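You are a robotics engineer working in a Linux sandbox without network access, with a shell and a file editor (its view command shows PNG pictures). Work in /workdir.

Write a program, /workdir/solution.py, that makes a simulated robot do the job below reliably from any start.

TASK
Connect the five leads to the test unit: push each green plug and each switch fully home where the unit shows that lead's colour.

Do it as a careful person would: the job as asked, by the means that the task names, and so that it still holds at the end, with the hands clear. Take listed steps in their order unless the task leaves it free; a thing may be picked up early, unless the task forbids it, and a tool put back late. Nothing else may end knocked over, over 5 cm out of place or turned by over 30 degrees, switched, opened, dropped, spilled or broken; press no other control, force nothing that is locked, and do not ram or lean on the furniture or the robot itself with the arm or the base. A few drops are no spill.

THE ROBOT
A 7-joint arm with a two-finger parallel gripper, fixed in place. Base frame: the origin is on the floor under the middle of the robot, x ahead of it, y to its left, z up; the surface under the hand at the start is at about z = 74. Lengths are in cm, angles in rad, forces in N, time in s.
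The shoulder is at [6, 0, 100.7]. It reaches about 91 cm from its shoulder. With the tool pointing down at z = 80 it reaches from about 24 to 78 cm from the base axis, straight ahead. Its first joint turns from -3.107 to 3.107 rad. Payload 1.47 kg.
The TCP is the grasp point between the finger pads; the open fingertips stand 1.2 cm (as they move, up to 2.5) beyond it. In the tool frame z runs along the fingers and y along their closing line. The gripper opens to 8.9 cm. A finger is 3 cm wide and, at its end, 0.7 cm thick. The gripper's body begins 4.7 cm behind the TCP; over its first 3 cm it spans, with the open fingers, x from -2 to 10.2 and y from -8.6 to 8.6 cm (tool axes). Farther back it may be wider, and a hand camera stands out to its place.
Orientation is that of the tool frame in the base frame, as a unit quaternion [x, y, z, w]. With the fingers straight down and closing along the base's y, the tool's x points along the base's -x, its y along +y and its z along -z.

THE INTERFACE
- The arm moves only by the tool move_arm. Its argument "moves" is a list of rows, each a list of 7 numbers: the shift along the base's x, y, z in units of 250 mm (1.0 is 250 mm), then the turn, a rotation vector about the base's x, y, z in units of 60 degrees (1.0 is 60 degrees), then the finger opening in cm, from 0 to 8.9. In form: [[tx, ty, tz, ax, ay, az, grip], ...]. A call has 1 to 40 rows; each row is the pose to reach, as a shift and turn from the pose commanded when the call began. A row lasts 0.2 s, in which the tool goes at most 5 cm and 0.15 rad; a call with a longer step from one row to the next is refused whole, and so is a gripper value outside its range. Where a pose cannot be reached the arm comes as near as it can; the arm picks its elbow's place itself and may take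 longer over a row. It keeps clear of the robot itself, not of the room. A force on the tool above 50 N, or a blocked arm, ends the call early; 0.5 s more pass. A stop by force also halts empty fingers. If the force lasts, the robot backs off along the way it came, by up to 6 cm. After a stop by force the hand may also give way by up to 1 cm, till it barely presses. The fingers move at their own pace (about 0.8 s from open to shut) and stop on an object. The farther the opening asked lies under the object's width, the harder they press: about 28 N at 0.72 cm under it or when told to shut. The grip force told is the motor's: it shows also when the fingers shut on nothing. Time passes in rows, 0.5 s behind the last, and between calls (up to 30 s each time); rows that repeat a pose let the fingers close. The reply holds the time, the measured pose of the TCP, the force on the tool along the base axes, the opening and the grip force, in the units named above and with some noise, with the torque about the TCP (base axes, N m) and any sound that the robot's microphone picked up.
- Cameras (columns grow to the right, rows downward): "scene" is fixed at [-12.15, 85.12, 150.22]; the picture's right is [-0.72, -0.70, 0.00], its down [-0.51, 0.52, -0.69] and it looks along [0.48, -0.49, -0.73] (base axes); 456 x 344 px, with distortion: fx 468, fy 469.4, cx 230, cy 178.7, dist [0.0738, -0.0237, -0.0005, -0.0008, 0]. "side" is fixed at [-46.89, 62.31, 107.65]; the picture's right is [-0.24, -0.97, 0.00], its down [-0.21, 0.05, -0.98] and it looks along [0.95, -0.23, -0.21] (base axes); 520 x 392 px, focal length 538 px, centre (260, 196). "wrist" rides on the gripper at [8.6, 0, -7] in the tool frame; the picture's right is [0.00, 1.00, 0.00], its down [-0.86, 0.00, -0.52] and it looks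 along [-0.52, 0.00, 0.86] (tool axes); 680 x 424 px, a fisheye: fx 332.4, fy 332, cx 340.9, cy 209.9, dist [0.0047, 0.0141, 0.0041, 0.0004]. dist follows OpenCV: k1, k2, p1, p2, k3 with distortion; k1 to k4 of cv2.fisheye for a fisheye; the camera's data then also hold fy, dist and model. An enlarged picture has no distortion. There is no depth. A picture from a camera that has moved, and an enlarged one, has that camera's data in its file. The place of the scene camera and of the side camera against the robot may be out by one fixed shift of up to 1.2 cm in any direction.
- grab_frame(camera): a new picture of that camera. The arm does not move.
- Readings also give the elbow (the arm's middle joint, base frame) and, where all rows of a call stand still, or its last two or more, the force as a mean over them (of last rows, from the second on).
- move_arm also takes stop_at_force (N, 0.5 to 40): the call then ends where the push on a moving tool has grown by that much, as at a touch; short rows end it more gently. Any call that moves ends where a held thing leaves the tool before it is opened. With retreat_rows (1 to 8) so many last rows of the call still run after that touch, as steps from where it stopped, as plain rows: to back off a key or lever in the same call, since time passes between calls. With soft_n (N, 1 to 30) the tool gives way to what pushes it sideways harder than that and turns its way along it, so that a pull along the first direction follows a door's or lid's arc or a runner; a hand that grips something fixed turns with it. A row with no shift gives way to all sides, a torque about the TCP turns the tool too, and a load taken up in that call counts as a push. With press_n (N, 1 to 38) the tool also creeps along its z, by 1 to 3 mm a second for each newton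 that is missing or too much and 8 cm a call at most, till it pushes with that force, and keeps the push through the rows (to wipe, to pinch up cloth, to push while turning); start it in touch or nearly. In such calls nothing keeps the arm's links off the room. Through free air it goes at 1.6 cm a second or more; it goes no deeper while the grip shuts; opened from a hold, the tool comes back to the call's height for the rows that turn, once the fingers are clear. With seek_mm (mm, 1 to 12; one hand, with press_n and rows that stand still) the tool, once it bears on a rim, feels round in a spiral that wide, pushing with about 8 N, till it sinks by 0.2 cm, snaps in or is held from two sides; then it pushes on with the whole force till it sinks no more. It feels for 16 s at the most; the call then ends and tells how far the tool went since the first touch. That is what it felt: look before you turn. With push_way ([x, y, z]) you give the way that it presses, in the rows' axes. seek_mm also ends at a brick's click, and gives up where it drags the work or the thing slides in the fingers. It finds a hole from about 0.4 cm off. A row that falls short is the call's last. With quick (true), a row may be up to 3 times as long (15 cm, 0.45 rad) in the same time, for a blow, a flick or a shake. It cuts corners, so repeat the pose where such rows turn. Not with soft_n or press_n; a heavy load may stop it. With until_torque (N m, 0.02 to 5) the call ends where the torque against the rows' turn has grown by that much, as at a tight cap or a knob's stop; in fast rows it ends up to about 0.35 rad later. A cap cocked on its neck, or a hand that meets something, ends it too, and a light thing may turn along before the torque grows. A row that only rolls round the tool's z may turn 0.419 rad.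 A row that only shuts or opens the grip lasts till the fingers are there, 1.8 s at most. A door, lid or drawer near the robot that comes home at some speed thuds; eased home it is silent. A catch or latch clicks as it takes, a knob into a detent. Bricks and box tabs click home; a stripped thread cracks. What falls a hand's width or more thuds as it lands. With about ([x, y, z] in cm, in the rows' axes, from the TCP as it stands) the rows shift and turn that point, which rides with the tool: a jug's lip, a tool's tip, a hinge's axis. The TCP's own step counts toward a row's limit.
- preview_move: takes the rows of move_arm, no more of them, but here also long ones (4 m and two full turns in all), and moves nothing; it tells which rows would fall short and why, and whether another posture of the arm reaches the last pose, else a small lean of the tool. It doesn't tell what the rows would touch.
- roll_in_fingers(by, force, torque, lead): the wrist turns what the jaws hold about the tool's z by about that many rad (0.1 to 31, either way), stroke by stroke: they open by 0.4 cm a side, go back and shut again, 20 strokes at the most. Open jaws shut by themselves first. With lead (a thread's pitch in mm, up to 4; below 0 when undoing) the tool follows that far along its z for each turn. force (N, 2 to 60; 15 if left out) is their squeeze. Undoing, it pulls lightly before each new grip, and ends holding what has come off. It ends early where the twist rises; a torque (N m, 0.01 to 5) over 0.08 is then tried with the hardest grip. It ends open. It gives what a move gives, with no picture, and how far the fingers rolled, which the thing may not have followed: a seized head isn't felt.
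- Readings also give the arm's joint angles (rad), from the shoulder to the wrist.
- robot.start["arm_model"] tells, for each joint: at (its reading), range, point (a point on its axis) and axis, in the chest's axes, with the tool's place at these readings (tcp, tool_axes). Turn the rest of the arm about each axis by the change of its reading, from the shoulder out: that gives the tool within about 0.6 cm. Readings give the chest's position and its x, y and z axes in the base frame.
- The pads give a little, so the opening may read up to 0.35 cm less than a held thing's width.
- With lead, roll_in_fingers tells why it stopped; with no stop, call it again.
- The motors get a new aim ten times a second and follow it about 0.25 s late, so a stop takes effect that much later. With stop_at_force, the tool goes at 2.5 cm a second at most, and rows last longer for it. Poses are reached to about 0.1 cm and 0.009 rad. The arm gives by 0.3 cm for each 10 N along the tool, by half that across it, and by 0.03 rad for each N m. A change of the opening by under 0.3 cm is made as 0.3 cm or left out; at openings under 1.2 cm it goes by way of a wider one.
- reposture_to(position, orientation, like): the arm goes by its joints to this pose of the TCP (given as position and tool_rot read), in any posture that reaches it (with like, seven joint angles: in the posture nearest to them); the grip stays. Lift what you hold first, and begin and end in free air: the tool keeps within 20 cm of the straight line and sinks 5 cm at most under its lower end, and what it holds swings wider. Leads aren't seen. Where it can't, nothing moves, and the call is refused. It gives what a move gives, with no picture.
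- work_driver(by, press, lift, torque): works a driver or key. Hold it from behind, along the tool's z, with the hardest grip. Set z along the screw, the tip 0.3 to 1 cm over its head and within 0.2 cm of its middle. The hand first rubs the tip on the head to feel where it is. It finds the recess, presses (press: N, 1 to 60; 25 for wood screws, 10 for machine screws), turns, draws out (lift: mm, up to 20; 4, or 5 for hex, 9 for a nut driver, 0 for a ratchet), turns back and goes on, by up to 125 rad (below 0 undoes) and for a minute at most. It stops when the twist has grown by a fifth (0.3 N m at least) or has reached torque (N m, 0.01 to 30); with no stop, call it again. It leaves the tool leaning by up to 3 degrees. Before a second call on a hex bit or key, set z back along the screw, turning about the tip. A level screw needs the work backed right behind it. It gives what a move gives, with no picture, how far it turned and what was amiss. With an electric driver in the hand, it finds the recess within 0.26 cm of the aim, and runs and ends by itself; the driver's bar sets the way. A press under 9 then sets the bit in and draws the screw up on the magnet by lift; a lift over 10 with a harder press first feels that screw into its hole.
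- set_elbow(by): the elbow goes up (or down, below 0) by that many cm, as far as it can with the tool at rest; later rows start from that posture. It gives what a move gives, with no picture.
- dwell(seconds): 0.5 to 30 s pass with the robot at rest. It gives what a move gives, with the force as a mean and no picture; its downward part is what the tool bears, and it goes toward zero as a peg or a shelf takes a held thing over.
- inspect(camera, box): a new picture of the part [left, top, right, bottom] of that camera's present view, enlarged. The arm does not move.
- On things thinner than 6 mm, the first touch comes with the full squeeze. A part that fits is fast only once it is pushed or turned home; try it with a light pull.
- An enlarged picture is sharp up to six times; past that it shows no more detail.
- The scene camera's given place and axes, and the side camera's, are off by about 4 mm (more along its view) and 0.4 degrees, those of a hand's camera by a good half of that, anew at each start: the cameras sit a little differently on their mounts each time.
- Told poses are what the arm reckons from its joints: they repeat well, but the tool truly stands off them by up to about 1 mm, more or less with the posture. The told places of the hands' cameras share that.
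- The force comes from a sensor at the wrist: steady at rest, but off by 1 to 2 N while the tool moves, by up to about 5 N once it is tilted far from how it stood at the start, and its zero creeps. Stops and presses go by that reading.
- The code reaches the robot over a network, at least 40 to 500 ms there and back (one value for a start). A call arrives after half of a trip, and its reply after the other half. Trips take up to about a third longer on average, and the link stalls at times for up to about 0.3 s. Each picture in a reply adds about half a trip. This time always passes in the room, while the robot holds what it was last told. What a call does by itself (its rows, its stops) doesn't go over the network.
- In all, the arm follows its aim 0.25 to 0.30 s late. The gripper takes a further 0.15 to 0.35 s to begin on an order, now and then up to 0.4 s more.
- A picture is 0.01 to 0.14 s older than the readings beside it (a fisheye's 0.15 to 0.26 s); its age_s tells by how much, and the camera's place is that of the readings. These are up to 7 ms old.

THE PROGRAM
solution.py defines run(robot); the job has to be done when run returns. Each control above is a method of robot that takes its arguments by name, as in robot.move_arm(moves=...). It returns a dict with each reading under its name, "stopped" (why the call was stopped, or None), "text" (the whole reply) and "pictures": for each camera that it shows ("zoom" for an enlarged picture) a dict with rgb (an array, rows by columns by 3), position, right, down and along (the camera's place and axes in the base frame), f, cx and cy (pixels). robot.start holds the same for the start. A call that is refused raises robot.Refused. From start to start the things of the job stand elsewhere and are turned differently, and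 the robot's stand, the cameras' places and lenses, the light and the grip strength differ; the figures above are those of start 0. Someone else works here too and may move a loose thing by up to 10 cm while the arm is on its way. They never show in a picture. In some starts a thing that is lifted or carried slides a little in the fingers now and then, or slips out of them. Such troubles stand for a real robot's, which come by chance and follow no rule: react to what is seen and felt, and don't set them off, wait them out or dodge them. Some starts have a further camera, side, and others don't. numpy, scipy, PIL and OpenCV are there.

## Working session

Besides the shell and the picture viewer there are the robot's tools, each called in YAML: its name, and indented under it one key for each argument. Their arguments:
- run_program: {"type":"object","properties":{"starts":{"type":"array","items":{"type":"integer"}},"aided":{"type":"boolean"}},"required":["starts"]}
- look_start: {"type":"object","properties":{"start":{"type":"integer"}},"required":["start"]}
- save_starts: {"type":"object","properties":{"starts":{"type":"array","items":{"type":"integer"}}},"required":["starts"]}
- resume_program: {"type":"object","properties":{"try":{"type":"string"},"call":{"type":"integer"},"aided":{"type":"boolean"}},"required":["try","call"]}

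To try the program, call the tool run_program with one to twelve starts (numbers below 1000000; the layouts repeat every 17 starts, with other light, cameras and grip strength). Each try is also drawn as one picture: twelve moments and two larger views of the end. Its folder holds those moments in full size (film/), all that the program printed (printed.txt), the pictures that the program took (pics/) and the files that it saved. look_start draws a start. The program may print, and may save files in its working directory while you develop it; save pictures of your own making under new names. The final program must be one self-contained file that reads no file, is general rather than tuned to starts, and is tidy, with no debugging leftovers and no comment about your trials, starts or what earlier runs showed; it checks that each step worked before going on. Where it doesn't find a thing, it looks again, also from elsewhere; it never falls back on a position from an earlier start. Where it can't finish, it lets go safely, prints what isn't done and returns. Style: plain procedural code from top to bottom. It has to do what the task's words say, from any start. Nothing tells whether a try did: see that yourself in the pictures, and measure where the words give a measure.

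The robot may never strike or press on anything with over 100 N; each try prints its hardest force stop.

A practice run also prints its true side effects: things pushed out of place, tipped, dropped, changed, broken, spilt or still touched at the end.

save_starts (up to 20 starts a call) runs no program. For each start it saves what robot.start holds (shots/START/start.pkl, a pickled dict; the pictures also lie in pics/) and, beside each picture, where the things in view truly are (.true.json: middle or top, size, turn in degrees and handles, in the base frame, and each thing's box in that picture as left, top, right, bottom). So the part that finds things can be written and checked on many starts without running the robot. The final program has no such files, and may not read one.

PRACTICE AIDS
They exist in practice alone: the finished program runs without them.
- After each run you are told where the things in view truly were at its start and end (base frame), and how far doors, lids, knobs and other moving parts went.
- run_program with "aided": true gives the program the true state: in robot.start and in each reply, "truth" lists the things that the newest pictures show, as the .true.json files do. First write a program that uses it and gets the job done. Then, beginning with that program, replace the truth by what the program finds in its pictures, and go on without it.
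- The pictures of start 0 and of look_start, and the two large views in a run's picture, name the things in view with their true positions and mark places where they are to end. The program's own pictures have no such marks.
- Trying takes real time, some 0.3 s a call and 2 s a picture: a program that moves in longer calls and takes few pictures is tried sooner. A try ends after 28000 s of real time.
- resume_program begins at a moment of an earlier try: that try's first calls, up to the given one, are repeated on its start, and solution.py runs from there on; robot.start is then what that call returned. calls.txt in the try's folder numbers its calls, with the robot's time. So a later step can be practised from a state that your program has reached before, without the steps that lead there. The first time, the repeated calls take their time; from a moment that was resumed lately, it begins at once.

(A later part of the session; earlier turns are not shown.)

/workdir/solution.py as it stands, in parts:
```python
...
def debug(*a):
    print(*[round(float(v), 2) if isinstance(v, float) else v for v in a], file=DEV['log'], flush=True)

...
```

```bash
cd /workdir; cat src/g_find.py src/h_plan.py
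```

```text
# Finding the connectors. An end is a pair of kind and colour; its place is its pose in the unit's frame.

def partner(end):
    return ('switch' if end[0] == 'plug' else 'plug'), end[1]


def name_of(end):
    return f"the {end[1]} lead's {end[0]}"


def home_place(job, end):
    return pose((KINDS[end[0]]['depth'], job['sockets'][end], 0))


def grip_point(end, place):
    return apply(place, (KINDS[end[0]]['grip'], 0, 0))


def footprint(end, place):
    return shadow(connector_model(*end)[:-1], place, place[:3, 3] + (0, 0, 1000))


def other_connectors(job, end):
    mask = np.zeros(CHART_SHAPE, bool)
    for other, place in job['loose'].items():
        if other != end:
            mask |= footprint(other, place)
    return mask


def cable_of(job, chart, end, place, steps):
    """The line from a connector's nose along its cable, as far as it lies on the table."""
    chart = np.where(other_connectors(job, end), SHADES.index('dark'), chart)
    tail = place @ pose((-KINDS[end[0]]['length'], 0, 0))
    cable = trace_cable(chart, end[1], tail, steps)
    on_table = np.logical_and.accumulate(cable[:, 0] > TABLE_EDGE)
    return np.vstack([np.linspace(place[:2, 3], tail[:2, 3], 10), cable[1:][on_table[1:]]])


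def view_from(job, point, height, yaw):
    """Takes the camera over a point of the unit's frame, or as near to that as leaves the arm room to fold."""
    point = apply(job['unit'], point)
    pitch = np.clip((np.linalg.norm(point[:2]) - 30) / 30, 0.05, 0.3)
    rise(job)
    job['opening'] = FULL_OPENING
    go_over(job, within_reach(job, hand_for_view(job, point, height, job['yaw'] + yaw, pitch)))


def socket_seen(job, view, end):
    """The pose of a socket's mouth, measured from the labels above it."""
    y = job['sockets'][end]
    near = [label for label, place in zip(job['labels'], SOCKET_PLACES) if abs(place - y) < 8]
    unit, share = fit(view, near, job['unit'], (0.3, 0.3, 0.3, 0.003, 0.002, 0.003), (0.4, 0.3, 0.2, 0.1, 0.1), 'top', (0, y, 0))
    return pose(apply(unit if share > 0.5 else job['unit'], (0, y, 0)), job['yaw'])


def depth_in_socket(job, view, end):
    """How deep a connector is seen to sit in its socket, or None if it isn't there."""
    mouth = job['unit'] @ pose((0, job['sockets'][end], 0))
    parts = connector_model(*end, sleeve=None) + [block(None, (0, 1), 4, 2)]
    fits = [fit(view, parts, mouth @ pose((depth, 0, 0)), (0.4, 0.1, 0.05, 0.01, 0.02, 0.02), (0.3, 0.2, 0.1, 0.1), pivot=(-1, 0, 0))
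            for depth in (KINDS[end[0]]['depth'], 0.3)]
    place, share = max(fits, key=lambda result: result[1])
    marks = (((-2.5, -2.1), 0.4), ((-5.9, -5.6), 0.35)) if end[0] == 'plug' else (((-2.2, -1.2), 0.48), ((-3.2, -2.4), 0.48))
    coloured = sum(paint_at(job, view, apply(place, grid(xs, (-0.15, 0.16), z, 0.1)), COLOURS + ('table', 'black')) == end[1]
                   for xs, z in marks)
    job['dev'].append('%s%s %.2f %d' % (end[1][0], end[0][0], share, coloured))  # dev
    there = coloured > 0 and share > 0.15 if end in job['snapped'] else coloured > 1 and share > 0.3
    return apply(inverse(mouth), place[:3, 3])[0] if there else None


def survey_table(job, spots):
    """Looks at the table from above some spots and notes which connectors are in their sockets and where the others lie."""
    if apply(inverse(job['unit']), here(job)[:3, 3])[1] < 0:
        spots = spots[::-1]
    views = []
    for x, y in spots:
        view_from(job, (x, y, -SOCKET_HEIGHT), 26, 0)
        views.append(look(job))
    eyes = np.array([eye_of(job, view) for view in views])
    job['dev'] = []  # dev
    job['depths'] = {}
    for end, y in job['sockets'].items():
        depth = depth_in_socket(job, views[np.argmin(np.linalg.norm(eyes - (-5, y, 0), axis=1))], end)
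        if depth is not None:
            job['depths'][end] = depth
    charts = [make_chart(job, view) for view in views]
    distances = [np.linalg.norm(chart_points() - eye, axis=-1) + 1000 * shows(chart, 'unseen') for chart, eye in zip(charts, eyes)]
    job['chart'] = np.choose(np.argmin(distances, 0), charts)
    job['loose'] = {}
    scores = {}
    for chart, eye, distance in zip(charts, eyes, distances):
        where = distance < 42
        for end in job['depths']:
            where &= ~grown(shadow(connector_model(*end), home_place(job, end), eye), 0.3)
        for end in set(job['sockets']) - set(job['depths']):
            place, score = spot_connector(chart, end, where & ~job['false leads'].get(end, np.False_))
            if score > 0.55 and (score := score - 0.01 * read_chart(distance, place[:3, 3])) > scores.get(end, 0):
                scores[end], job['loose'][end] = score, place
    job['cables'] = {end: cable_of(job, job['chart'], end, place, 44) for end, place in job['loose'].items()}
    dev_survey(job, views, scores)  # dev


def resting(end, rough, pitch, roll):
    """A rough place, tipped and rolled, with the connector's lowest corner on the table."""
    place = rough @ pose((-1.5, 0, 0), pitch=pitch, roll=roll) @ pose((1.5, 0, 0))
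    lowest = min(apply(place, part['corners'])[:, 2].min() for part in connector_model(*end)[:-1])
    return pose((0, 0, -SOCKET_HEIGHT - lowest)) @ place


def measure_loose(job, view, end, rough):
    """The place of a loose connector in an enlarged picture, and the share of its edges that were found there."""
    parts = connector_model(*end)
    best, found = -np.inf, None
    for pitch, roll in TILTS:
        start = shift_onto_edges(view, parts, job['unit'] @ resting(end, rough, pitch, roll), 0.6 if pitch == 0 else 1.0)
        loose = 1 if pitch == 0 else 2
        place, share = fit(view, parts, start, (0.5, 0.5, 0.2 * loose, 0.2 * loose, 0.1 * loose, 0.15 * loose),
                           (0.4, 0.3, 0.2, 0.1, 0.06, 0.06), pivot=(-2.5, 0, 0))
        edges = len(visible_edges(parts, apply(inverse(place), view['pose'][:3, 3]), 'table')[0])
        score = share + 0.15 * math.log(max(edges, 1))
        if score > best:
            best, found = score, (inverse(job['unit']) @ place, share)
        if (pitch, roll) == (0, 0) and share > 0.93:
            break
    return found


def examine(job, end):
    """Takes a close look at a loose connector. Returns its place and a chart of its surroundings, or None if it isn't there."""
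    rough = job['loose'][end]
    middle = grip_point(end, rough)
    view_from(job, middle, 19.5, np.clip(angles(rough)[0], -1.9, 1.9))
    view = look(job)
    chart = make_chart(job, view)
    where = around_point(middle, 12) & ~job['false leads'].get(end, np.False_)
    for other in job['depths']:
        where &= ~grown(shadow(connector_model(*other), home_place(job, other), eye_of(job, view)), 0.3)
    rough, score = spot_connector(chart, end, where)
    if score < 0.5:
        return None
    close = look(job, apply(job['unit'] @ rough, (-KINDS[end[0]]['length'] / 2, 0, 0)), 4.5)
    place, share = measure_loose(job, close, end, rough)
    dev_close(job, end, view, close, place, score, share)  # dev
    if share < 0.6 or abs(angles(place)[2]) > MOST_ROLL:
        aside = math.copysign(9, -rough[1, 3] * rough[1, 1])
        view_from(job, apply(rough, (-3, aside, 0)), 19.5, np.clip(angles(rough)[0], -1.9, 1.9))
        close = look(job, apply(job['unit'] @ rough, (-KINDS[end[0]]['length'] / 2, 0, 0)), 4.5)
        again = measure_loose(job, close, end, rough)
        dev_close(job, end, view, close, again[0], score, again[1])  # dev
        if again[1] > min(share, 0.75):
            place, share = again
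    if share < 0.35 and score < 0.7:
        return None
    return {'place': place if share >= 0.35 else rough, 'sure': share >= 0.35, 'chart': chart, 'eye': eye_of(job, view)}
# Choosing what to take next, where to hold it and where to lay it

def cable_when_home(job, colour):
    """The bow that a lead's cable will make on the table once both its ends are home."""
    a, b = (apply(home_place(job, (kind, colour)), (-KINDS[kind]['length'], 0, 0))[:2] for kind in KINDS)
    t = np.linspace(0, 1, 60)[:, None]
    for bow in range(30, 0, -1):
        pulls = (0.9 * a + 0.1 * b - (bow, 0), 0.1 * a + 0.9 * b - (bow, 0))
        path = (1 - t) ** 3 * a + 3 * t * (1 - t) * ((1 - t) * pulls[0] + t * pulls[1]) + t ** 3 * b
        if np.linalg.norm(np.diff(path, axis=0), axis=1).sum() < CABLE_LENGTH:
            break
    return path


def lead_mask(job, colour):
    """The cells that a lead covers."""
    mask = np.zeros(CHART_SHAPE, bool)
    for end in itertools.product(KINDS, [colour]):
        if end in job['loose']:
            mask |= along_line(job['cables'][end], 0.2) | footprint(end, job['loose'][end])
        elif end in job['depths']:
            mask |= cleaned(shows(job['chart'], colour)) & (chart_points()[..., 0] > -28)
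    return mask


def crossings(job, colour):
    """The points where a loose lead meets other leads."""
    line = np.vstack([job['cables'][end] for end in job['loose'] if end[1] == colour])
    others = np.any([lead_mask(job, other) for other in COLOURS if other != colour], 0)
    return line[read_chart(grown(others, 0.3), line)]


def overlap(job, path, end):
    """How far a loose connector has to go back for a cable along this path to stay off it and off its own cable."""
    behind = np.arange(26.0)
    line = apply(job['loose'][end], np.outer(-behind, (1, 0, 0)))[:, :2]
    near = np.linalg.norm(line[:, None] - path, axis=2).min(1) < CABLE_GAP
    return behind[near].max() + 1 if near.any() else 0.0


def side_of(job, end):
    """1 if an end's socket is to the left of its partner's, else -1."""
    return np.sign(job['sockets'][end] - job['sockets'][partner(end)])


def choose_step(job, ends):
    """The connector to work on next, and the paths of the cables that it has to make way for (none if it is to go home).

    A lead that is begun is finished first. A lead caught under another is hard to get out, so the leads go in the
    order that needs the least making way, and whatever the next one would cover is moved back before.
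    """
    begun = [end for end in ends if partner(end) in job['depths']]
    if begun:
        return min(begun, key=lambda end: job['tries'][end]), []
    colours = sorted({colour for _, colour in ends})
    paths = {colour: cable_when_home(job, colour) for colour in colours}
    overlaps = {(colour, end): overlap(job, paths[colour], end) for colour in colours for end in ends}
    weights = np.array([2 if len(crossings(job, colour)) else 1 for _, colour in ends])

    def earlier(order, end):
        return order[:order.index(end[1])]

    def trouble(order):
        shifts = np.array([max((overlaps[colour, end] for colour in earlier(order, end)), default=0) for end in ends])
        return weights @ ((shifts > 0) + shifts ** 2 / 200) + job['tries']['plug', order[0]]

    order = min(itertools.permutations(colours), key=trouble)
    in_the_way = [end for end in ends if end[1] != order[0] and overlaps[order[0], end] and job['shifts'][end] < 3]
    debug('    order', ''.join(colour[0] for colour in order), trouble(order), *['%s %d' % (tag(end), overlaps[order[0], end]) for end in in_the_way])
    if in_the_way:
        end = max(in_the_way, key=lambda end: overlaps[order[0], end])
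        return end, [paths[colour] for colour in earlier(order, end)]
    plug, switch = ('plug', order[0]), ('switch', order[0])
    stuck = switch in ends and job['tries'][plug] >= 3 * (job['tries'][switch] + 1)
    return (switch if stuck or plug not in ends else plug), []


def tall_things(job):
    mask = shadow([UNIT_BODY], np.eye(4), np.array([0, 0, 1000.0]))
    for end in job['depths']:
        mask |= footprint(end, home_place(job, end))
    return mask


def area_in(mask, place, xs, half_width):
    points = apply(place, grid(xs, (-half_width, half_width), 0, CHART_STEP))
    return read_chart(mask, points).sum() * CHART_STEP ** 2


def list_holds(job, end, seen):
    """Places where the fingers could take a lead, from the connector's own grip backward along the cable.

    Each has its pose, its height, its distance behind the nose, the opening it needs and the area of what is in the way.
    On a connector the fingers stay above cables that lie beside it; on a cable they go down to the table.
    """
    kind, colour = end
    size, place, chart = KINDS[kind], seen['place'], seen['chart']
    line = cable_of(job, chart, end, place, 36)
    lengths = np.r_[0, np.cumsum(np.linalg.norm(np.diff(line, axis=0), axis=1))]
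    outline = shadow(connector_model(*end)[:-1], place, seen['eye'])
    own = shows(chart, colour) & (grown(outline, 0.35) | along_line(line, 0.5))
    if kind == 'plug':
        own |= shows(chart, 'green', 'white') & grown(outline, 0.35)
    cables = cleaned(shows(chart, *COLOURS) & ~own)
    on_top = cables & ~grown(~outline, 0.2)
    solids, tall = other_connectors(job, end), tall_things(job)
    holds = []
    for behind in np.arange(-size['grip'], max(lengths[-1] - 1.5, 4), 0.5):
        front, middle, back = np.array([np.interp(behind + np.array([-1.5, 0, 1.5]), lengths, axis) for axis in line.T]).T
        hold = pose((*(front + 2 * middle + back) / 4, -SOCKET_HEIGHT), math.atan2(*(front - back)[::-1]))
        on_body = behind < size['length'] + 0.8
        opening = BODY_OPENING if on_body else CABLE_OPENING
        clutter = area_in(solids | (on_top if on_body else cables), hold, (-1.7, 1.7), opening / 2 + 0.75)
        height = max(GRIP_HEIGHT, apply(place, (-behind, 0, 0))[2] + SOCKET_HEIGHT - 0.9) if on_body else GRIP_HEIGHT
        clutter += area_in(tall, hold, (-1.9, 1.9), opening / 2 + 2) + max(-room_from_wall(job, hand_at(job, hold, 0)), 0)
        clutter += sum(np.linalg.norm(hold[:2, 3] - spot) < 1.2 for spot in job['failed holds'][end]) * 0.05
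        cost = clutter + 0.03 * area_in(cables | solids, hold, (-2, 2), opening / 2 + 1.2) + 0.015 * behind
        if not holds:
            clutter += area_in(on_top, hold, (1.7, behind), 1.2)
        if on_body or area_in(own, hold, (-1.5, 1.5), 0.4) > 0.3:
            holds.append({'pose': hold, 'height': height, 'behind': behind, 'opening': opening, 'clutter': clutter, 'cost': cost})
    job['dev'] = (cables, on_top, line)  # dev
    return holds


def choose_resting_place(job, end, hold, paths):
    """Where to draw a hold to, so that the connector trails out onto a clear part of the table, behind some paths."""
    tall = tall_things(job)
    room = distances_from(tall | other_connectors(job, end) | cleaned(shows(job['chart'], 'unseen')))
    cables = np.any([lead_mask(job, colour) for colour in COLOURS if colour != end[1]], 0)
    if partner(end) in job['loose']:
        cables |= along_line(job['cables'][partner(end)][:40], 0.2)
    room_from_cables = distances_from(cables)
    bows = np.zeros(CHART_SHAPE, np.uint8)
    for path in paths:
        cv2.fillPoly(bows, [np.round(cells(path)).astype(np.int32)], 1)
    room_behind_bows = distances_from(bows > 0) - distances_from(bows == 0)
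    best, choice = -np.inf, None
    for turn, distance in itertools.product(np.linspace(-1.4, 1.4, 29), range(4, 26)):
        goal = hold['pose'] @ pose(yaw=turn) @ pose((-distance, 0, 0))
        x, y = goal[:2, 3]
        body = apply(goal, [(hold['behind'] - behind, 0, 0) for behind in (0, 1.5, 3, 4.5, 6)])
        way = np.linspace(hold['pose'][:3, 3], goal[:3, 3], 2 * distance)
        score = min(read_chart(room, body[1:4]).min(), 3.5) + min(read_chart(room, goal[:3, 3]), 2.5)
        score += 0.5 * min(read_chart(room_from_cables, body).min(), 2.5) - 0.3 * (read_chart(room_from_cables, way) < 0.25).sum()
        score -= 2 * max(CABLE_GAP + 1.5 - read_chart(room_behind_bows, body).min(), 0)
        score -= 0.08 * distance + abs(turn) + 2 * turn ** 2 + 1.5 * max(abs(angles(goal)[0]) - 0.8, 0)
        score -= 2 * (max(WORK_AREA[0] - x, 0) + max(x + 8, 0) + max(abs(y) - WORK_AREA[1], 0))
        score -= 2 * max(NEAREST - np.linalg.norm(apply(job['unit'], goal[:3, 3])[:2]), 0)
        score -= 5 * read_chart(tall, way).any()
        if partner(end) in job['depths']:
            span = apply(home_place(job, partner(end)), (-10, 0, 0))[:2] - apply(goal, (-4, 0, 0))[:2]
            score -= max(hold['behind'] + np.linalg.norm(span) + 7 - CABLE_LENGTH, 0)
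        if score > best:
            best, choice = score, goal
    return choice


def hand_at(job, hold, height):
    """The tool's pose with the middle of its fingertips at a height above a pose in the unit's frame."""
    place = job['unit'] @ hold
    yaw, _, roll = angles(place)
    return hand((*place[:2, 3], job['table'] + height), yaw, 0.06, roll) @ pose((0, -job['centre'], -FINGER_REACH))


def choose_laying_way(job, end):
    """Poses and heights along an arc that lay a hanging lead down and bring its held end in front of its socket.

    The way begins flat, so that the hanging connector tips onto its underside as it meets the table.
    """
    solids = np.any([footprint(other, place) for other, place in job['loose'].items() if other[1] != end[1]] + [tall_things(job)], 0)
    room = distances_from(solids | cleaned(shows(job['chart'], 'unseen')))
    room_from_cables = distances_from(np.any([lead_mask(job, colour) for colour in COLOURS if colour != end[1]], 0))
    heights = dict(zip((0, 4, 8, 10, 12), (HANGING_LENGTH + 2, HANGING_LENGTH - 3, 27, 17, CARRY_HEIGHT + 1)))
    best, choice = -np.inf, None
    for first, last, x, aside in itertools.product(np.linspace(1.2, 2.4, 7), np.linspace(0.3, 1.8, 6), (-12, -15, -18), (-4, 0, 4, 8, 12)):
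        yaws = side_of(job, end) * np.linspace(first, last, 13)
        points = np.cumsum([2.8 * heading(yaw) for yaw in yaws], 0)
        points += (x, job['sockets'][end] + side_of(job, end) * aside) - points[-1]
        way = [(pose((*points[k], -SOCKET_HEIGHT), yaws[k]), height) for k, height in heights.items()]
        tools = [hand_at(job, *stop) for stop in way]
        landing = points[0] + np.outer((-7, -4, -1), heading(yaws[0]))
        score = min(read_chart(room, landing).min(), 4) + 0.7 * min(read_chart(room_from_cables, landing).min(), 2.5)
        score += 0.5 * min(read_chart(room, points).min(), 2) - 0.1 * abs(aside) - 0.5 * abs(first - 1.9) - 0.3 * abs(last - 0.9)
        score -= max(np.linalg.norm(within_reach(job, tool)[:3, 3] - tool[:3, 3]) for tool in tools)
        score -= 10 * max(abs(math.atan2(*(tools[0][1::-1, 3] - job['shoulder'][1::-1])) - job['yaw'] - yaws[0]) - 2.75, 0)
        score -= max(landing[:, 0].max() + 9, 0) + max(WORK_AREA[0] - points[:, 0].min(), 0) + max(abs(points[:, 1]).max() - 26, 0)
        if score > best:
            best, choice = score, way
    return choice
```

```bash
cd /workdir; cat src/i_act.py src/x_dev.py
```

```text
# Taking, moving and pushing home

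def heard(job, sound):
    return any(sound in line for line in job['reading']['text'].splitlines() if line.startswith('heard'))


def holding(job):
    return job['reading']['gripper_width'] > 0.04


def fingertips(job):
    """The pose in the unit's frame of the middle of the fingertips."""
    return inverse(job['unit']) @ here(job) @ pose((0, job['centre'], FINGER_REACH)) @ hand((0, 0, 0))


def let_go(job):
    set_opening(job, WORK_OPENING)
    rise(job)


def carry(job, stops):
    """Takes the fingertips through some poses and heights. Returns False if the lead held them back or slipped out."""
    for place, height in stops:
        if not move(job, within_reach(job, hand_at(job, place, height)), 0.6, hold=0, stop_at_force=MOST_PULL) or not holding(job):
            say(job, '!! stopped')  # dev
            return False
    return True


def take(job, hold):
    """Brings the fingers down on both sides of a hold and shuts them. Returns False if they got nothing."""
    high, above, down = (hand_at(job, hold['pose'], hold['height'] + more) for more in (7.5, 2, 0))
    job['opening'] = hold['opening']
    go_over(job, hand_at(job, hold['pose'], TRAVEL_HEIGHT + 2))
    move(job, high)
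    if not move(job, above, 0.5, stop_at_force=5):
        return False
    move_exactly(job, above)
    move(job, down, 0.3, stop_at_force=4)
    say(job, 'down')  # dev
    if distance_to(job, down) > 0.5:
        return False
    if hold['opening'] == CABLE_OPENING and job['reading']['stopped'] is None:
        move(job, hand_at(job, hold['pose'], -0.25), 0.06, stop_at_force=2.5)
        say(job, 'touch')  # dev
    set_opening(job, 0.0)
    say(job, 'grip')  # dev
    return holding(job)


def lay_down(job, place):
    """Lowers what the fingers hold onto the table at a pose in the unit's frame and lets go."""
    move(job, hand_at(job, place, GRIP_HEIGHT), 0.4, stop_at_force=4)
    let_go(job)


def draw_clear(job, end, holds, paths):
    """Draws a connector backward, by its body or its cable, out of what crowds it.

    One that has snagged before is taken farther back and raised, so that it slips out nose down.
    """
    snagged = job['snags'][end] > 1
    hold = min(holds, key=lambda hold: hold['cost'] + 0.04 * snagged * abs(hold['behind'] - 11))
    goal = choose_resting_place(job, end, hold, paths)
    dev_hold(job, end, hold, goal)  # dev
    if not take(job, hold):
        job['failed holds'][end] += [hold['pose'][:2, 3]] * 4
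        let_go(job)
        return
    first, last = (7, 7) if snagged else (0.8, 1.6)
    if carry(job, [(hold['pose'] @ pose((-2, 0, 0)), hold['height'] + first), (goal, hold['height'] + last)]):
        job['snags'][end] = 0
    else:
        job['snags'][end] += 2
        job['failed holds'][end].append(hold['pose'][:2, 3])
    lay_down(job, fingertips(job))


def turn_upright(job, end, hold, roll):
    """Takes a connector that lies on its side, leans the hand over and lets it slide off the lower finger."""
    dev_hold(job, end, hold, hold['pose'])  # dev
    job['snags'][end] += 1
    leaning = hold['pose'] @ pose(roll=-math.copysign(0.65, roll))
    if take(job, hold) and carry(job, [(hold['pose'], 4), (leaning, 4)]):
        move(job, hand_at(job, leaning, 1.3), 0.2, stop_at_force=3)
        say(job, 'leaning')  # dev
    set_opening(job, BODY_OPENING)
    move(job, here(job) @ pose((0, 0, -5)), 0.6)
    rise(job)


def turning(place, yaw, height):
    """Stops that turn the hand on the spot to a yaw, by way of facing the unit."""
    return [(pose(place[:3, 3], between), height) for between in np.linspace(angles(place)[0], yaw, 3)[1:]]


def lift_out(job, end, start):
    """Lifts a lead by one end till it hangs free of the others, and lays it down on top of them, toward its socket."""
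    meets = crossings(job, end[1])
    spot = np.clip(meets.mean(0) if len(meets) else job['cables'][end][-1], (-27, -26), (-9, 26))
    way = choose_laying_way(job, end)
    dev_way(job, way)  # dev
    halfway, above = (pose((*point, 0), angles(start)[0]) for point in ((start[:2, 3] + spot) / 2, spot))
    yaw = angles(way[0][0])[0]
    rising = [(start, 3), (halfway, 10), (above, 19), (above, 32), (above, HANGING_LENGTH + 3)]
    if not carry(job, rising + turning(above, yaw, HANGING_LENGTH + 4) + [(pose(above[:3, 3], yaw), HANGING_LENGTH + 11)]):
        return holding(job) and carry(job, way[-2:])
    straighten(job)
    dev_look(job)  # dev
    carry(job, [(way[0][0], HANGING_LENGTH + 6)])
    straighten(job)
    return carry(job, way)


def measure_held(job, end, held):
    """Where the connector sits in the fingers, as its pose in the tool's frame, or None if it isn't seen there."""
    guess = here(job) @ held
    view = look(job, apply(guess, (-1.5, 0, 0)), 2.6)
    parts = connector_model(*end, sleeve=None)
    place, share = guess, 0.0
    for pitch in (0, 0.2, -0.2):
        start = shift_onto_edges(view, parts, guess @ pose((-3, 0, 0), pitch=pitch) @ pose((3, 0, 0)), 1.0)
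        found = fit(view, parts, start, (0.3, 0.2, 0.2, 0.1, 0.1, 0.03), (0.3, 0.2, 0.15, 0.1, 0.06, 0.05), pivot=(-3, 0, 0))
        if found[1] > share + 0.03:
            place, share = found
    debug('    held', share, apply(inverse(guess), place[:3, 3]), np.degrees(angles(inverse(guess) @ place)))
    return inverse(here(job)) @ place if share > 0.6 else None


def push_home(job, end, mouth, held):
    """Pushes the held connector in by small steps, giving way sideways. Returns True once it has snapped in."""
    axes = mouth[:3, :3]
    rest = np.array(job['reading']['wrist_force'])
    line = here(job)[:3, 3]
    snapped = False
    log = []  # dev
    for _ in range(24):
        force = axes.T @ (job['reading']['wrist_force'] - rest)
        depth = apply(inverse(mouth), (here(job) @ held)[:3, 3])[0]
        log.append('(%.2f|%.0f %.0f %.0f%s)' % (depth, *force, ' S' if heard(job, 'snap') else ''))  # dev
        blocked = force[0] < -30 and depth < 0.1
        if snapped or blocked or force[0] < -42 or depth > KINDS[end[0]]['depth'] + 0.6:
            break
        snapped = heard(job, 'snap')
        aside = axes.T @ (here(job)[:3, 3] - line)
        give = np.clip(aside + force / 50, -0.2, 0.2) - aside
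        move(job, pose(axes @ (0.22, give[1], give[2])) @ here(job))
    snapped |= heard(job, 'snap')
    debug('    push', *log)
    for _ in range(3):
        force = job['reading']['wrist_force'] - rest
        if np.linalg.norm(force) < 2:
            break
        move(job, pose(force / 26) @ here(job))
    return snapped


def bring_to_socket(job, end, start):
    """Carries the held connector to the front of its socket. Returns False if the lead snagged or slipped out.

    A lead's second end goes by a high arc, which lifts its cable off whatever that lies on.
    """
    y, yaw = job['sockets'][end], angles(start)[0]
    if partner(end) not in job['depths']:
        carried = lift_out(job, end, start)
    elif job['snags'][end]:
        carried = carry(job, [(start, CARRY_HEIGHT + 3), (pose((-6, y, 0)), CARRY_HEIGHT + 3)])
    else:
        peak = np.array([-14, (2 * y + job['sockets'][partner(end)]) / 3, 0])
        carried = carry(job, [(start, 3), (pose((start[:3, 3] + peak) / 2, 0.8 * yaw), 14), (pose(peak, 0.5 * yaw), 28), (pose((-8, y, 0)), 15)])
    if carried and carry(job, [(pose((-6, y, 0)), CARRY_HEIGHT)]):
        return True
    if holding(job):
        job['snags'][end] += 1
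        move(job, hand_at(job, start, CARRY_HEIGHT), 2)
        lay_down(job, start)
    return False


def insert(job, end, held):
    """Lines the held connector up with its socket by sight and pushes it home. Returns True if it snapped in."""
    mouth = job['unit'] @ pose((0, job['sockets'][end], 0))
    for lower in (0, 0.15, -0.15, 0.3):
        move(job, mouth @ pose((-2, 0, 3)) @ inverse(held), 1.5)
        held = measure_held(job, end, held)
        if held is None:
            break
        job['centre'] = grip_point(end, held)[1]
        mouth = socket_seen(job, look(job), end)
        job['table'] = mouth[2, 3] - SOCKET_HEIGHT
        move(job, mouth @ pose((-1.0, 0, -lower)) @ inverse(held), 1.5)
        if not move_exactly(job, mouth @ pose((-0.35, 0, -lower)) @ inverse(held)):
            break
        if push_home(job, end, mouth, held):
            return True
        move(job, mouth @ pose((-1.5, 0, 0)) @ inverse(held), 0.5)
    return False


def connect(job, end, place, hold):
    """Takes a connector by its grip, carries it to its socket and pushes it home.

    A lead goes in plug first. Taken by its switch, it is only laid out anew, to bring its plug within reach.
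    """
    dev_hold(job, end, hold, None)  # dev
    taken = take(job, hold) and abs(job['reading']['gripper_width'] - KINDS[end[0]]['width']) < 0.25
    if not taken or fingertips(job)[2, 3] + SOCKET_HEIGHT > hold['height'] + 0.25:
        job['failed holds'][end] += [hold['pose'][:2, 3]] * 2
        let_go(job)
        return
    held = inverse(here(job)) @ job['unit'] @ place
    if not bring_to_socket(job, end, hold['pose']):
        return
    if (end[0] == 'plug' or partner(end) in job['depths']) and insert(job, end, held):
        job['snapped'].add(end)
        let_go(job)
        return
    behind = pose((-20, job['sockets'][end], 0))
    carry(job, [(behind, CARRY_HEIGHT)])
    lay_down(job, behind)


def press_again(job, end):
    """Pushes a connector home that stands proud of its socket."""
    y, size = job['sockets'][end], KINDS[end[0]]
    view_from(job, (0, y, 0), 18, 0)
    view = look(job)
    mouth, depth = socket_seen(job, view, end), depth_in_socket(job, view, end)
    debug('    PROUD', tag(end), job['depths'][end], depth)
    if depth is None or depth > LEAST_DEPTH:
        return
    if take(job, {'pose': pose((depth + size['grip'], y, 0)), 'height': SOCKET_HEIGHT - 0.3, 'opening': BODY_OPENING}):
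        push_home(job, end, mouth, inverse(here(job)) @ mouth @ pose((depth, 0, 0)))
    let_go(job)


def fetch_by_cable(job, end):
    """Hauls in a connector that isn't to be seen, by the cable that comes from its partner's socket."""
    y = job['sockets'][partner(end)]
    view_from(job, (-18, y, -SOCKET_HEIGHT), 26, 0)
    view = look(job)
    seen = {'place': home_place(job, partner(end)), 'chart': make_chart(job, view), 'eye': eye_of(job, view)}
    holds = [hold for hold in list_holds(job, partner(end), seen) if hold['behind'] > 16]
    if holds and take(job, hold := min(holds, key=lambda hold: hold['clutter'] - 0.02 * hold['behind'])):
        dev_hold(job, end, hold, hold['pose'])  # dev
        goal = pose((-14, y + 4 * side_of(job, partner(end)), 0), angles(hold['pose'])[0])
        carry(job, [(hold['pose'], 4), (goal, 10), (goal, 3)])
        lay_down(job, fingertips(job))
    let_go(job)


def work_on(job, end, paths):
    """One step for a loose connector: connects it if it lies well for that, else draws it clear or turns it upright."""
    seen = examine(job, end)
    if seen is None:
        job['false leads'][end] = job['false leads'].get(end, np.False_) | around_point(grip_point(end, job['loose'][end]), 3)
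        return
    job['false leads'] = {}
    job['loose'][end] = seen['place']
    _, pitch, roll = angles(seen['place'])
    holds = list_holds(job, end, seen)
    if paths or job['snags'][end] > 1 or holds[0]['clutter'] > 0.08 or abs(pitch) > MOST_PITCH or not seen['sure']:
        draw_clear(job, end, holds, paths)
    elif abs(roll) > MOST_ROLL and (end[0] == 'plug' or partner(end) in job['depths']):
        turn_upright(job, end, holds[0], roll)
    else:
        connect(job, end, seen['place'], holds[0])


def next_step(job):
    """Looks the table over and does the one thing that is due. Returns False if there is nothing left to try."""
    survey_table(job, SURVEY_SPOTS)
    if len(job['depths']) + len(job['loose']) < len(job['sockets']):
        survey_table(job, SEARCH_SPOTS)
    left = [end for end in job['sockets'] if job['tries'][end] < MOST_TRIES]
    loose = [end for end in left if end in job['loose']]
    proud = [end for end in left if job['depths'].get(end, 1) < LEAST_DEPTH]
    hidden = [end for end in left if end not in job['loose'] and end not in job['depths'] and partner(end) in job['depths']]
    if proud:
        job['tries'][proud[0]] += 3
        press_again(job, proud[0])
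    elif loose:
        end, paths = choose_step(job, loose)
        job['shifts' if paths else 'tries'][end] += 1
        work_on(job, end, paths)
    elif hidden:
        job['tries'][hidden[0]] += 2
        job['false leads'] = {}
        fetch_by_cable(job, hidden[0])
    return bool(proud or loose or hidden)


def new_job(robot):
    """All that the program knows and remembers, in one dict."""
    start = robot.start
    wrist = start['pictures'].get('wrist') or robot.grab_frame(camera='wrist')['pictures']['wrist']
    return {'robot': robot, 'reading': start, 'opening': FULL_OPENING, 'table': SURFACE, 'lens': make_view(wrist),
            'camera': inverse(tool_pose(start)) @ camera_pose(wrist), 'mount': np.eye(4), 'centre': 0.0,
            'shoulder': np.add(start['chest position'], start['arm_model']['point'][0]),
            'depths': {}, 'snapped': set(), 'false leads': {}, 'failed holds': collections.defaultdict(list),
            'tries': collections.Counter(), 'shifts': collections.Counter(), 'snags': collections.Counter()}


def run(robot):
    job = new_job(robot)
    dev_begin(job)  # dev
    if not survey_unit(job):
        print('Nothing is connected: the test unit could not be made out.')
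        return
    try:
        for _ in range(MOST_STEPS):
            if not next_step(job):
                break
        else:
            survey_table(job, SURVEY_SPOTS)
    except robot.Refused as refusal:
        print('The robot refused a move:', refusal)
        lay_down(job, fingertips(job)) if job['opening'] == 0 else rise(job)
    dev_end(job)  # dev
    undone = [name_of(end) for end in job['sockets'] if job['depths'].get(end, 0) < LEAST_DEPTH]
    print('Not pushed home: ' + ', '.join(undone) if undone else 'All five leads are connected.')


import pickle
np.set_printoptions(precision=2, suppress=True, linewidth=200)
DEV = {'n': 0, 'out': [], 'names': {}, 'log': open('log.txt', 'w') if __name__ != '__main__' else None}
def debug(*a):
    print(*[round(float(v), 2) if isinstance(v, float) else v for v in a], file=DEV['log'], flush=True)

def tag(end): return end[1][0].upper() + end[0][0]

def say(job, what):
    r = job['reading']
    extra = [l for l in r['text'].split('\n') if l.startswith(('heard', 'the tool went'))]
    debug('   ', what, r['time_s'], apply(inverse(job['unit']), r['position']), 'F', r['wrist_force'], 'w', r['gripper_width'], (r['stopped'] or '')[15:55], *extra)

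def slim(v): return dict({k: x for k, x in v.items() if k not in ('features', 'rgb')}, file=DEV['names'][id(v['rgb'])])

def dev_begin(job):
    robot = job['robot']
    class Spy:
        Refused = robot.Refused; start = robot.start
        def __getattr__(self, name):
            def call(**k):
                r = getattr(robot, name)(**k); DEV['calls'] = DEV.get('calls', 0) + 1
                for cam, p in r.get('pictures', {}).items(): DEV['names'][id(p['rgb'])] = '%03d_%s' % (DEV['calls'], cam)
                for l in r.get('text', '').split('\n'):
                    if (l.startswith('heard') and 'snap' not in l) or 'left the tool' in l: debug('    !!', DEV['calls'], l[:90])
                return r
            return call
    job['robot'] = Spy()

def dev_survey(job, views, scores):
    DEV['n'] += 1
    DEV['out'].append(('survey', DEV['n'], [slim(v) for v in views], dict(job['loose']), dict(job['depths'])))
    dev_end(job)
    debug('#%d call %d t %.0f' % (DEV['n'], DEV.get('calls', 0), job['reading']['time_s']), 'in:', ' '.join('%s %.2f' % (tag(e), d) for e, d in job['depths'].items()), '| lost:', [tag(e) for e in job['sockets'] if e not in job['depths'] and e not in job['loose']])
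    debug('    seat', ' | '.join(job['dev']))
    debug('    loose', ' '.join('%s(%.0f %.0f %.0f° %.2f)' % (tag(e), *grip_point(e, P)[:2], math.degrees(angles(P)[0]), scores[e]) for e, P in job['loose'].items()))

def dev_close(job, end, view, close, place, score, share):
    DEV['out'].append(('close', DEV['n'], end, slim(view), slim(close), place))
    debug('  ', tag(end), 'score', score, 'share', share, grip_point(end, place), np.degrees(angles(place)))

def dev_hold(job, end, hold, goal):
    DEV['out'].append(('hold', DEV['n'], end, hold, goal, [np.packbits(m) for m in job['dev'][:2]], job['dev'][2]))
    debug('   ', 'CONNECT' if goal is None else 'DRAW', tag(end), 'call', DEV.get('calls', 0), 'behind', hold['behind'], 'clutter', hold['clutter'], *(() if goal is None else ('to', goal[:2, 3], math.degrees(angles(goal)[0]))))

def dev_way(job, way):
    DEV['out'].append(('way', DEV['n'], way))
    debug('    LIFT', *['(%.0f %.0f %.0f°)' % (*P[:2, 3], math.degrees(angles(P)[0])) for P, _ in way])

def dev_look(job):
    job['robot'].grab_frame(camera='scene')
    DEV['out'].append(('hang', DEV['n'], DEV['calls'], slim(look(job)), here(job)))

def dev_end(job):
    keep = {k: job[k] for k in ('unit', 'sockets', 'camera', 'mount', 'yaw', 'table', 'labels', 'centre', 'shoulder') if k in job}
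    pickle.dump((keep, DEV['out']), open('out.pkl', 'wb'))
```

```bash
cd /workdir; cat > final.sh <<'EOF'
#!/bin/bash
# builds the clean solution.py: no dev lines
cd /workdir
python3 - <<'PY'
import re
parts = []
for f in 'a_head b_pics c_model d_arm e_unit f_chart g_find h_plan i_act'.split():
    lines = [l for l in open(f'src/{f}.py').read().split('\n') if not l.rstrip().endswith('# dev') and not l.strip().startswith('debug(')]
    parts.append('\n'.join(lines).strip('\n'))
open('solution.py', 'w').write('\n\n\n'.join(parts) + '\n')
PY
python3 -m py_compile solution.py
EOF
chmod +x final.sh; ./final.sh; wc solution.py; awk 'length>120 {print NR": "$0}' solution.py; python3 -m pyflakes solution.py 2>&1 | head; cat ed.py sm.sh
```

```text
 1393  8266 64562 solution.py
61: # grip: the TCP's place along the connector; depth: how far the nose goes into its socket; lying: its axis's height on the table
423:     """Brings the elbow back up between shoulder and wrist, clear of the wall and of the joints' limits. Needs free air."""
429:     like = [azimuth, min(joints[1], 0.3), 0.0, max(joints[3], 1.0), 0.0, joints[5], wrapped(azimuth - math.atan2(tool[1, 0], tool[0, 0]))]
431:         job['reading'] = job['robot'].reposture_to(position=job['reading']['position'], orientation=job['reading']['tool_rot'], like=like)
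519:     starts = [shift_onto_edges(view, parts, pose(told[:3, 2] * nearer) @ tool, 0.8) for nearer in (-0.6, -0.2, 0.2, 0.6)]
584:             job.update(sockets=sockets, labels=label_model(colours, SOCKET_PLACES), table=unit[2, 3] - SOCKET_HEIGHT, yaw=angles(unit)[0])
597:     return np.dstack([CHART_CORNER + CHART_STEP * np.moveaxis(np.indices(CHART_SHAPE), 0, -1), np.full(CHART_SHAPE, CHART_LEVEL)])
680:     """How much a chart looks like a connector (0 to 1) that has its anchor at each of some seeds, at each of some yaws."""
690:         marks = [(shows(chart, 'dark'), patch((-0.6, -0.25), (0.15, 0.8)), 1), (lead, patch((-1.35, -1.0), (0.6, 1.05)), 1.5),
692:         beside = np.vstack([patch((-4.6, -2.2), (1.3, 1.4)), patch((-5.2, -4.0), (0.7, 0.9)), patch((-0.4, -0.1), (0.2, 1.0))])
714:         rivals = np.max([likeness(chart, (kind, other), seeds, anchor, yaws).max(1) for other in COLOURS if other != colour], 0)
745:         paths, headings, scores = np.concatenate([paths[parent[keep]], points[keep, None]], 1), headings[keep], scores[keep]
801:     unit, share = fit(view, near, job['unit'], (0.3, 0.3, 0.3, 0.003, 0.002, 0.003), (0.4, 0.3, 0.2, 0.1, 0.1), 'top', (0, y, 0))
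809:     fits = [fit(view, parts, mouth @ pose((depth, 0, 0)), (0.4, 0.1, 0.05, 0.01, 0.02, 0.02), (0.3, 0.2, 0.1, 0.1), pivot=(-1, 0, 0))
812:     marks = (((-2.5, -2.1), 0.4), ((-5.9, -5.6), 0.35)) if end[0] == 'plug' else (((-2.2, -1.2), 0.48), ((-3.2, -2.4), 0.48))
813:     coloured = sum(paint_at(job, view, apply(place, grid(xs, (-0.15, 0.16), z, 0.1)), COLOURS + ('table', 'black')) == end[1]
820:     """Looks at the table from above some spots and notes which connectors are in their sockets and where the others lie."""
834:     distances = [np.linalg.norm(chart_points() - eye, axis=-1) + 1000 * shows(chart, 'unseen') for chart, eye in zip(charts, eyes)]
861:         start = shift_onto_edges(view, parts, job['unit'] @ resting(end, rough, pitch, roll), 0.6 if pitch == 0 else 1.0)
875:     """Takes a close look at a loose connector. Returns its place and a chart of its surroundings, or None if it isn't there."""
947:     """The connector to work on next, and the paths of the cables that it has to make way for (none if it is to go home).
992:     Each has its pose, its height, its distance behind the nose, the opening it needs and the area of what is in the way.
1008:         front, middle, back = np.array([np.interp(behind + np.array([-1.5, 0, 1.5]), lengths, axis) for axis in line.T]).T
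1014:         clutter += area_in(tall, hold, (-1.9, 1.9), opening / 2 + 2) + max(-room_from_wall(job, hand_at(job, hold, 0)), 0)
1020:             holds.append({'pose': hold, 'height': height, 'behind': behind, 'opening': opening, 'clutter': clutter, 'cost': cost})
1043:         score += 0.5 * min(read_chart(room_from_cables, body).min(), 2.5) - 0.3 * (read_chart(room_from_cables, way) < 0.25).sum()
1069:     solids = np.any([footprint(other, place) for other, place in job['loose'].items() if other[1] != end[1]] + [tall_things(job)], 0)
1074:     for first, last, x, aside in itertools.product(np.linspace(1.2, 2.4, 7), np.linspace(0.3, 1.8, 6), (-12, -15, -18), (-4, 0, 4, 8, 12)):
1082:         score += 0.5 * min(read_chart(room, points).min(), 2) - 0.1 * abs(aside) - 0.5 * abs(first - 1.9) - 0.3 * abs(last - 0.9)
1084:         score -= 10 * max(abs(math.atan2(*(tools[0][1::-1, 3] - job['shoulder'][1::-1])) - job['yaw'] - yaws[0]) - 2.75, 0)
1085:         score -= max(landing[:, 0].max() + 9, 0) + max(WORK_AREA[0] - points[:, 0].min(), 0) + max(abs(points[:, 1]).max() - 26, 0)
1114:         if not move(job, within_reach(job, hand_at(job, place, height)), 0.6, hold=0, stop_at_force=MOST_PULL) or not holding(job):
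1188:     if not carry(job, rising + turning(above, yaw, HANGING_LENGTH + 4) + [(pose(above[:3, 3], yaw), HANGING_LENGTH + 11)]):
1204:         found = fit(view, parts, start, (0.3, 0.2, 0.2, 0.1, 0.1, 0.03), (0.3, 0.2, 0.15, 0.1, 0.06, 0.05), pivot=(-3, 0, 0))
1247:         carried = carry(job, [(start, 3), (pose((start[:3, 3] + peak) / 2, 0.8 * yaw), 14), (pose(peak, 0.5 * yaw), 28), (pose((-8, y, 0)), 15)])
1330:         job['false leads'][end] = job['false leads'].get(end, np.False_) | around_point(grip_point(end, job['loose'][end]), 3)
1352:     hidden = [end for end in left if end not in job['loose'] and end not in job['depths'] and partner(end) in job['depths']]
python3.13: No module named pyflakes
import re
def sub(f,a,b):
    s=open('src/'+f+'.py').read(); assert s.count(a)==1,(f,a,s.count(a)); open('src/'+f+'.py','w').write(s.replace(a,b))
def cut(f,name,new=''):
    s=open('src/'+f+'.py').read(); m=re.search(r'^def %s\(.*?(?=^def |\Z)'%name,s,re.S|re.M); assert m,name
    open('src/'+f+'.py','w').write(s[:m.start()]+(new.strip('\n')+'\n\n\n' if new else '')+s[m.end():])
#!/bin/bash
# sm.sh RUNNUMBER : one line of events per start
python3 - "$@" <<'P'
import sys,glob,re
for f in sorted(sum((glob.glob('runs/%s*/log.txt'%a) for a in sys.argv[1:]),[]),key=lambda f:(f[5:8],int(f.split('start')[1].split('/')[0]))):
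    out=[];n=0
    for l in open(f):
        t=l.split()
        if l.startswith('#'):
            n=int(t[0][1:]); lost=re.search(r'lost: \[(.*)\]',l).group(1).replace("'",'').replace(', ','')
            if lost: out.append('%d:lost(%s)'%(n,lost))
        elif t[0]=='CONNECT': out.append(t[1])
        elif t[0]=='DRAW': out.append('d'+t[1])
        elif t[0]=='!!': out.append('%d:!%s'%(n,t[1] if t[1]=='stopped' else ' '.join(t[2:5])))
        elif t[0] in('leaning','PROUD'): out.append('%d:%s'%(n,t[0]))
        elif t[0]=='push' and ' S)' not in l: out.append('%d:nosnap'%n)
        elif t[0]=='held' and float(t[1])<0.75: out.append('%d:held%s'%(n,t[1]))
        elif len(t)>4 and t[1]=='score':
            a=[float(x) for x in re.findall(r'-?\d+\.?\d*',l.split('] [')[1])]
            if float(t[4])<0.7 or abs(a[1])>15 or abs(a[2])>20: out.append('%d:(%s s%s p%.0f r%.0f)'%(n,t[0],t[4],a[1],a[2]))
    print(f.split('/')[1][:3],f.split('start')[1].split('/')[0],'[%d]'%n,' '.join(out)[:700])
P
```

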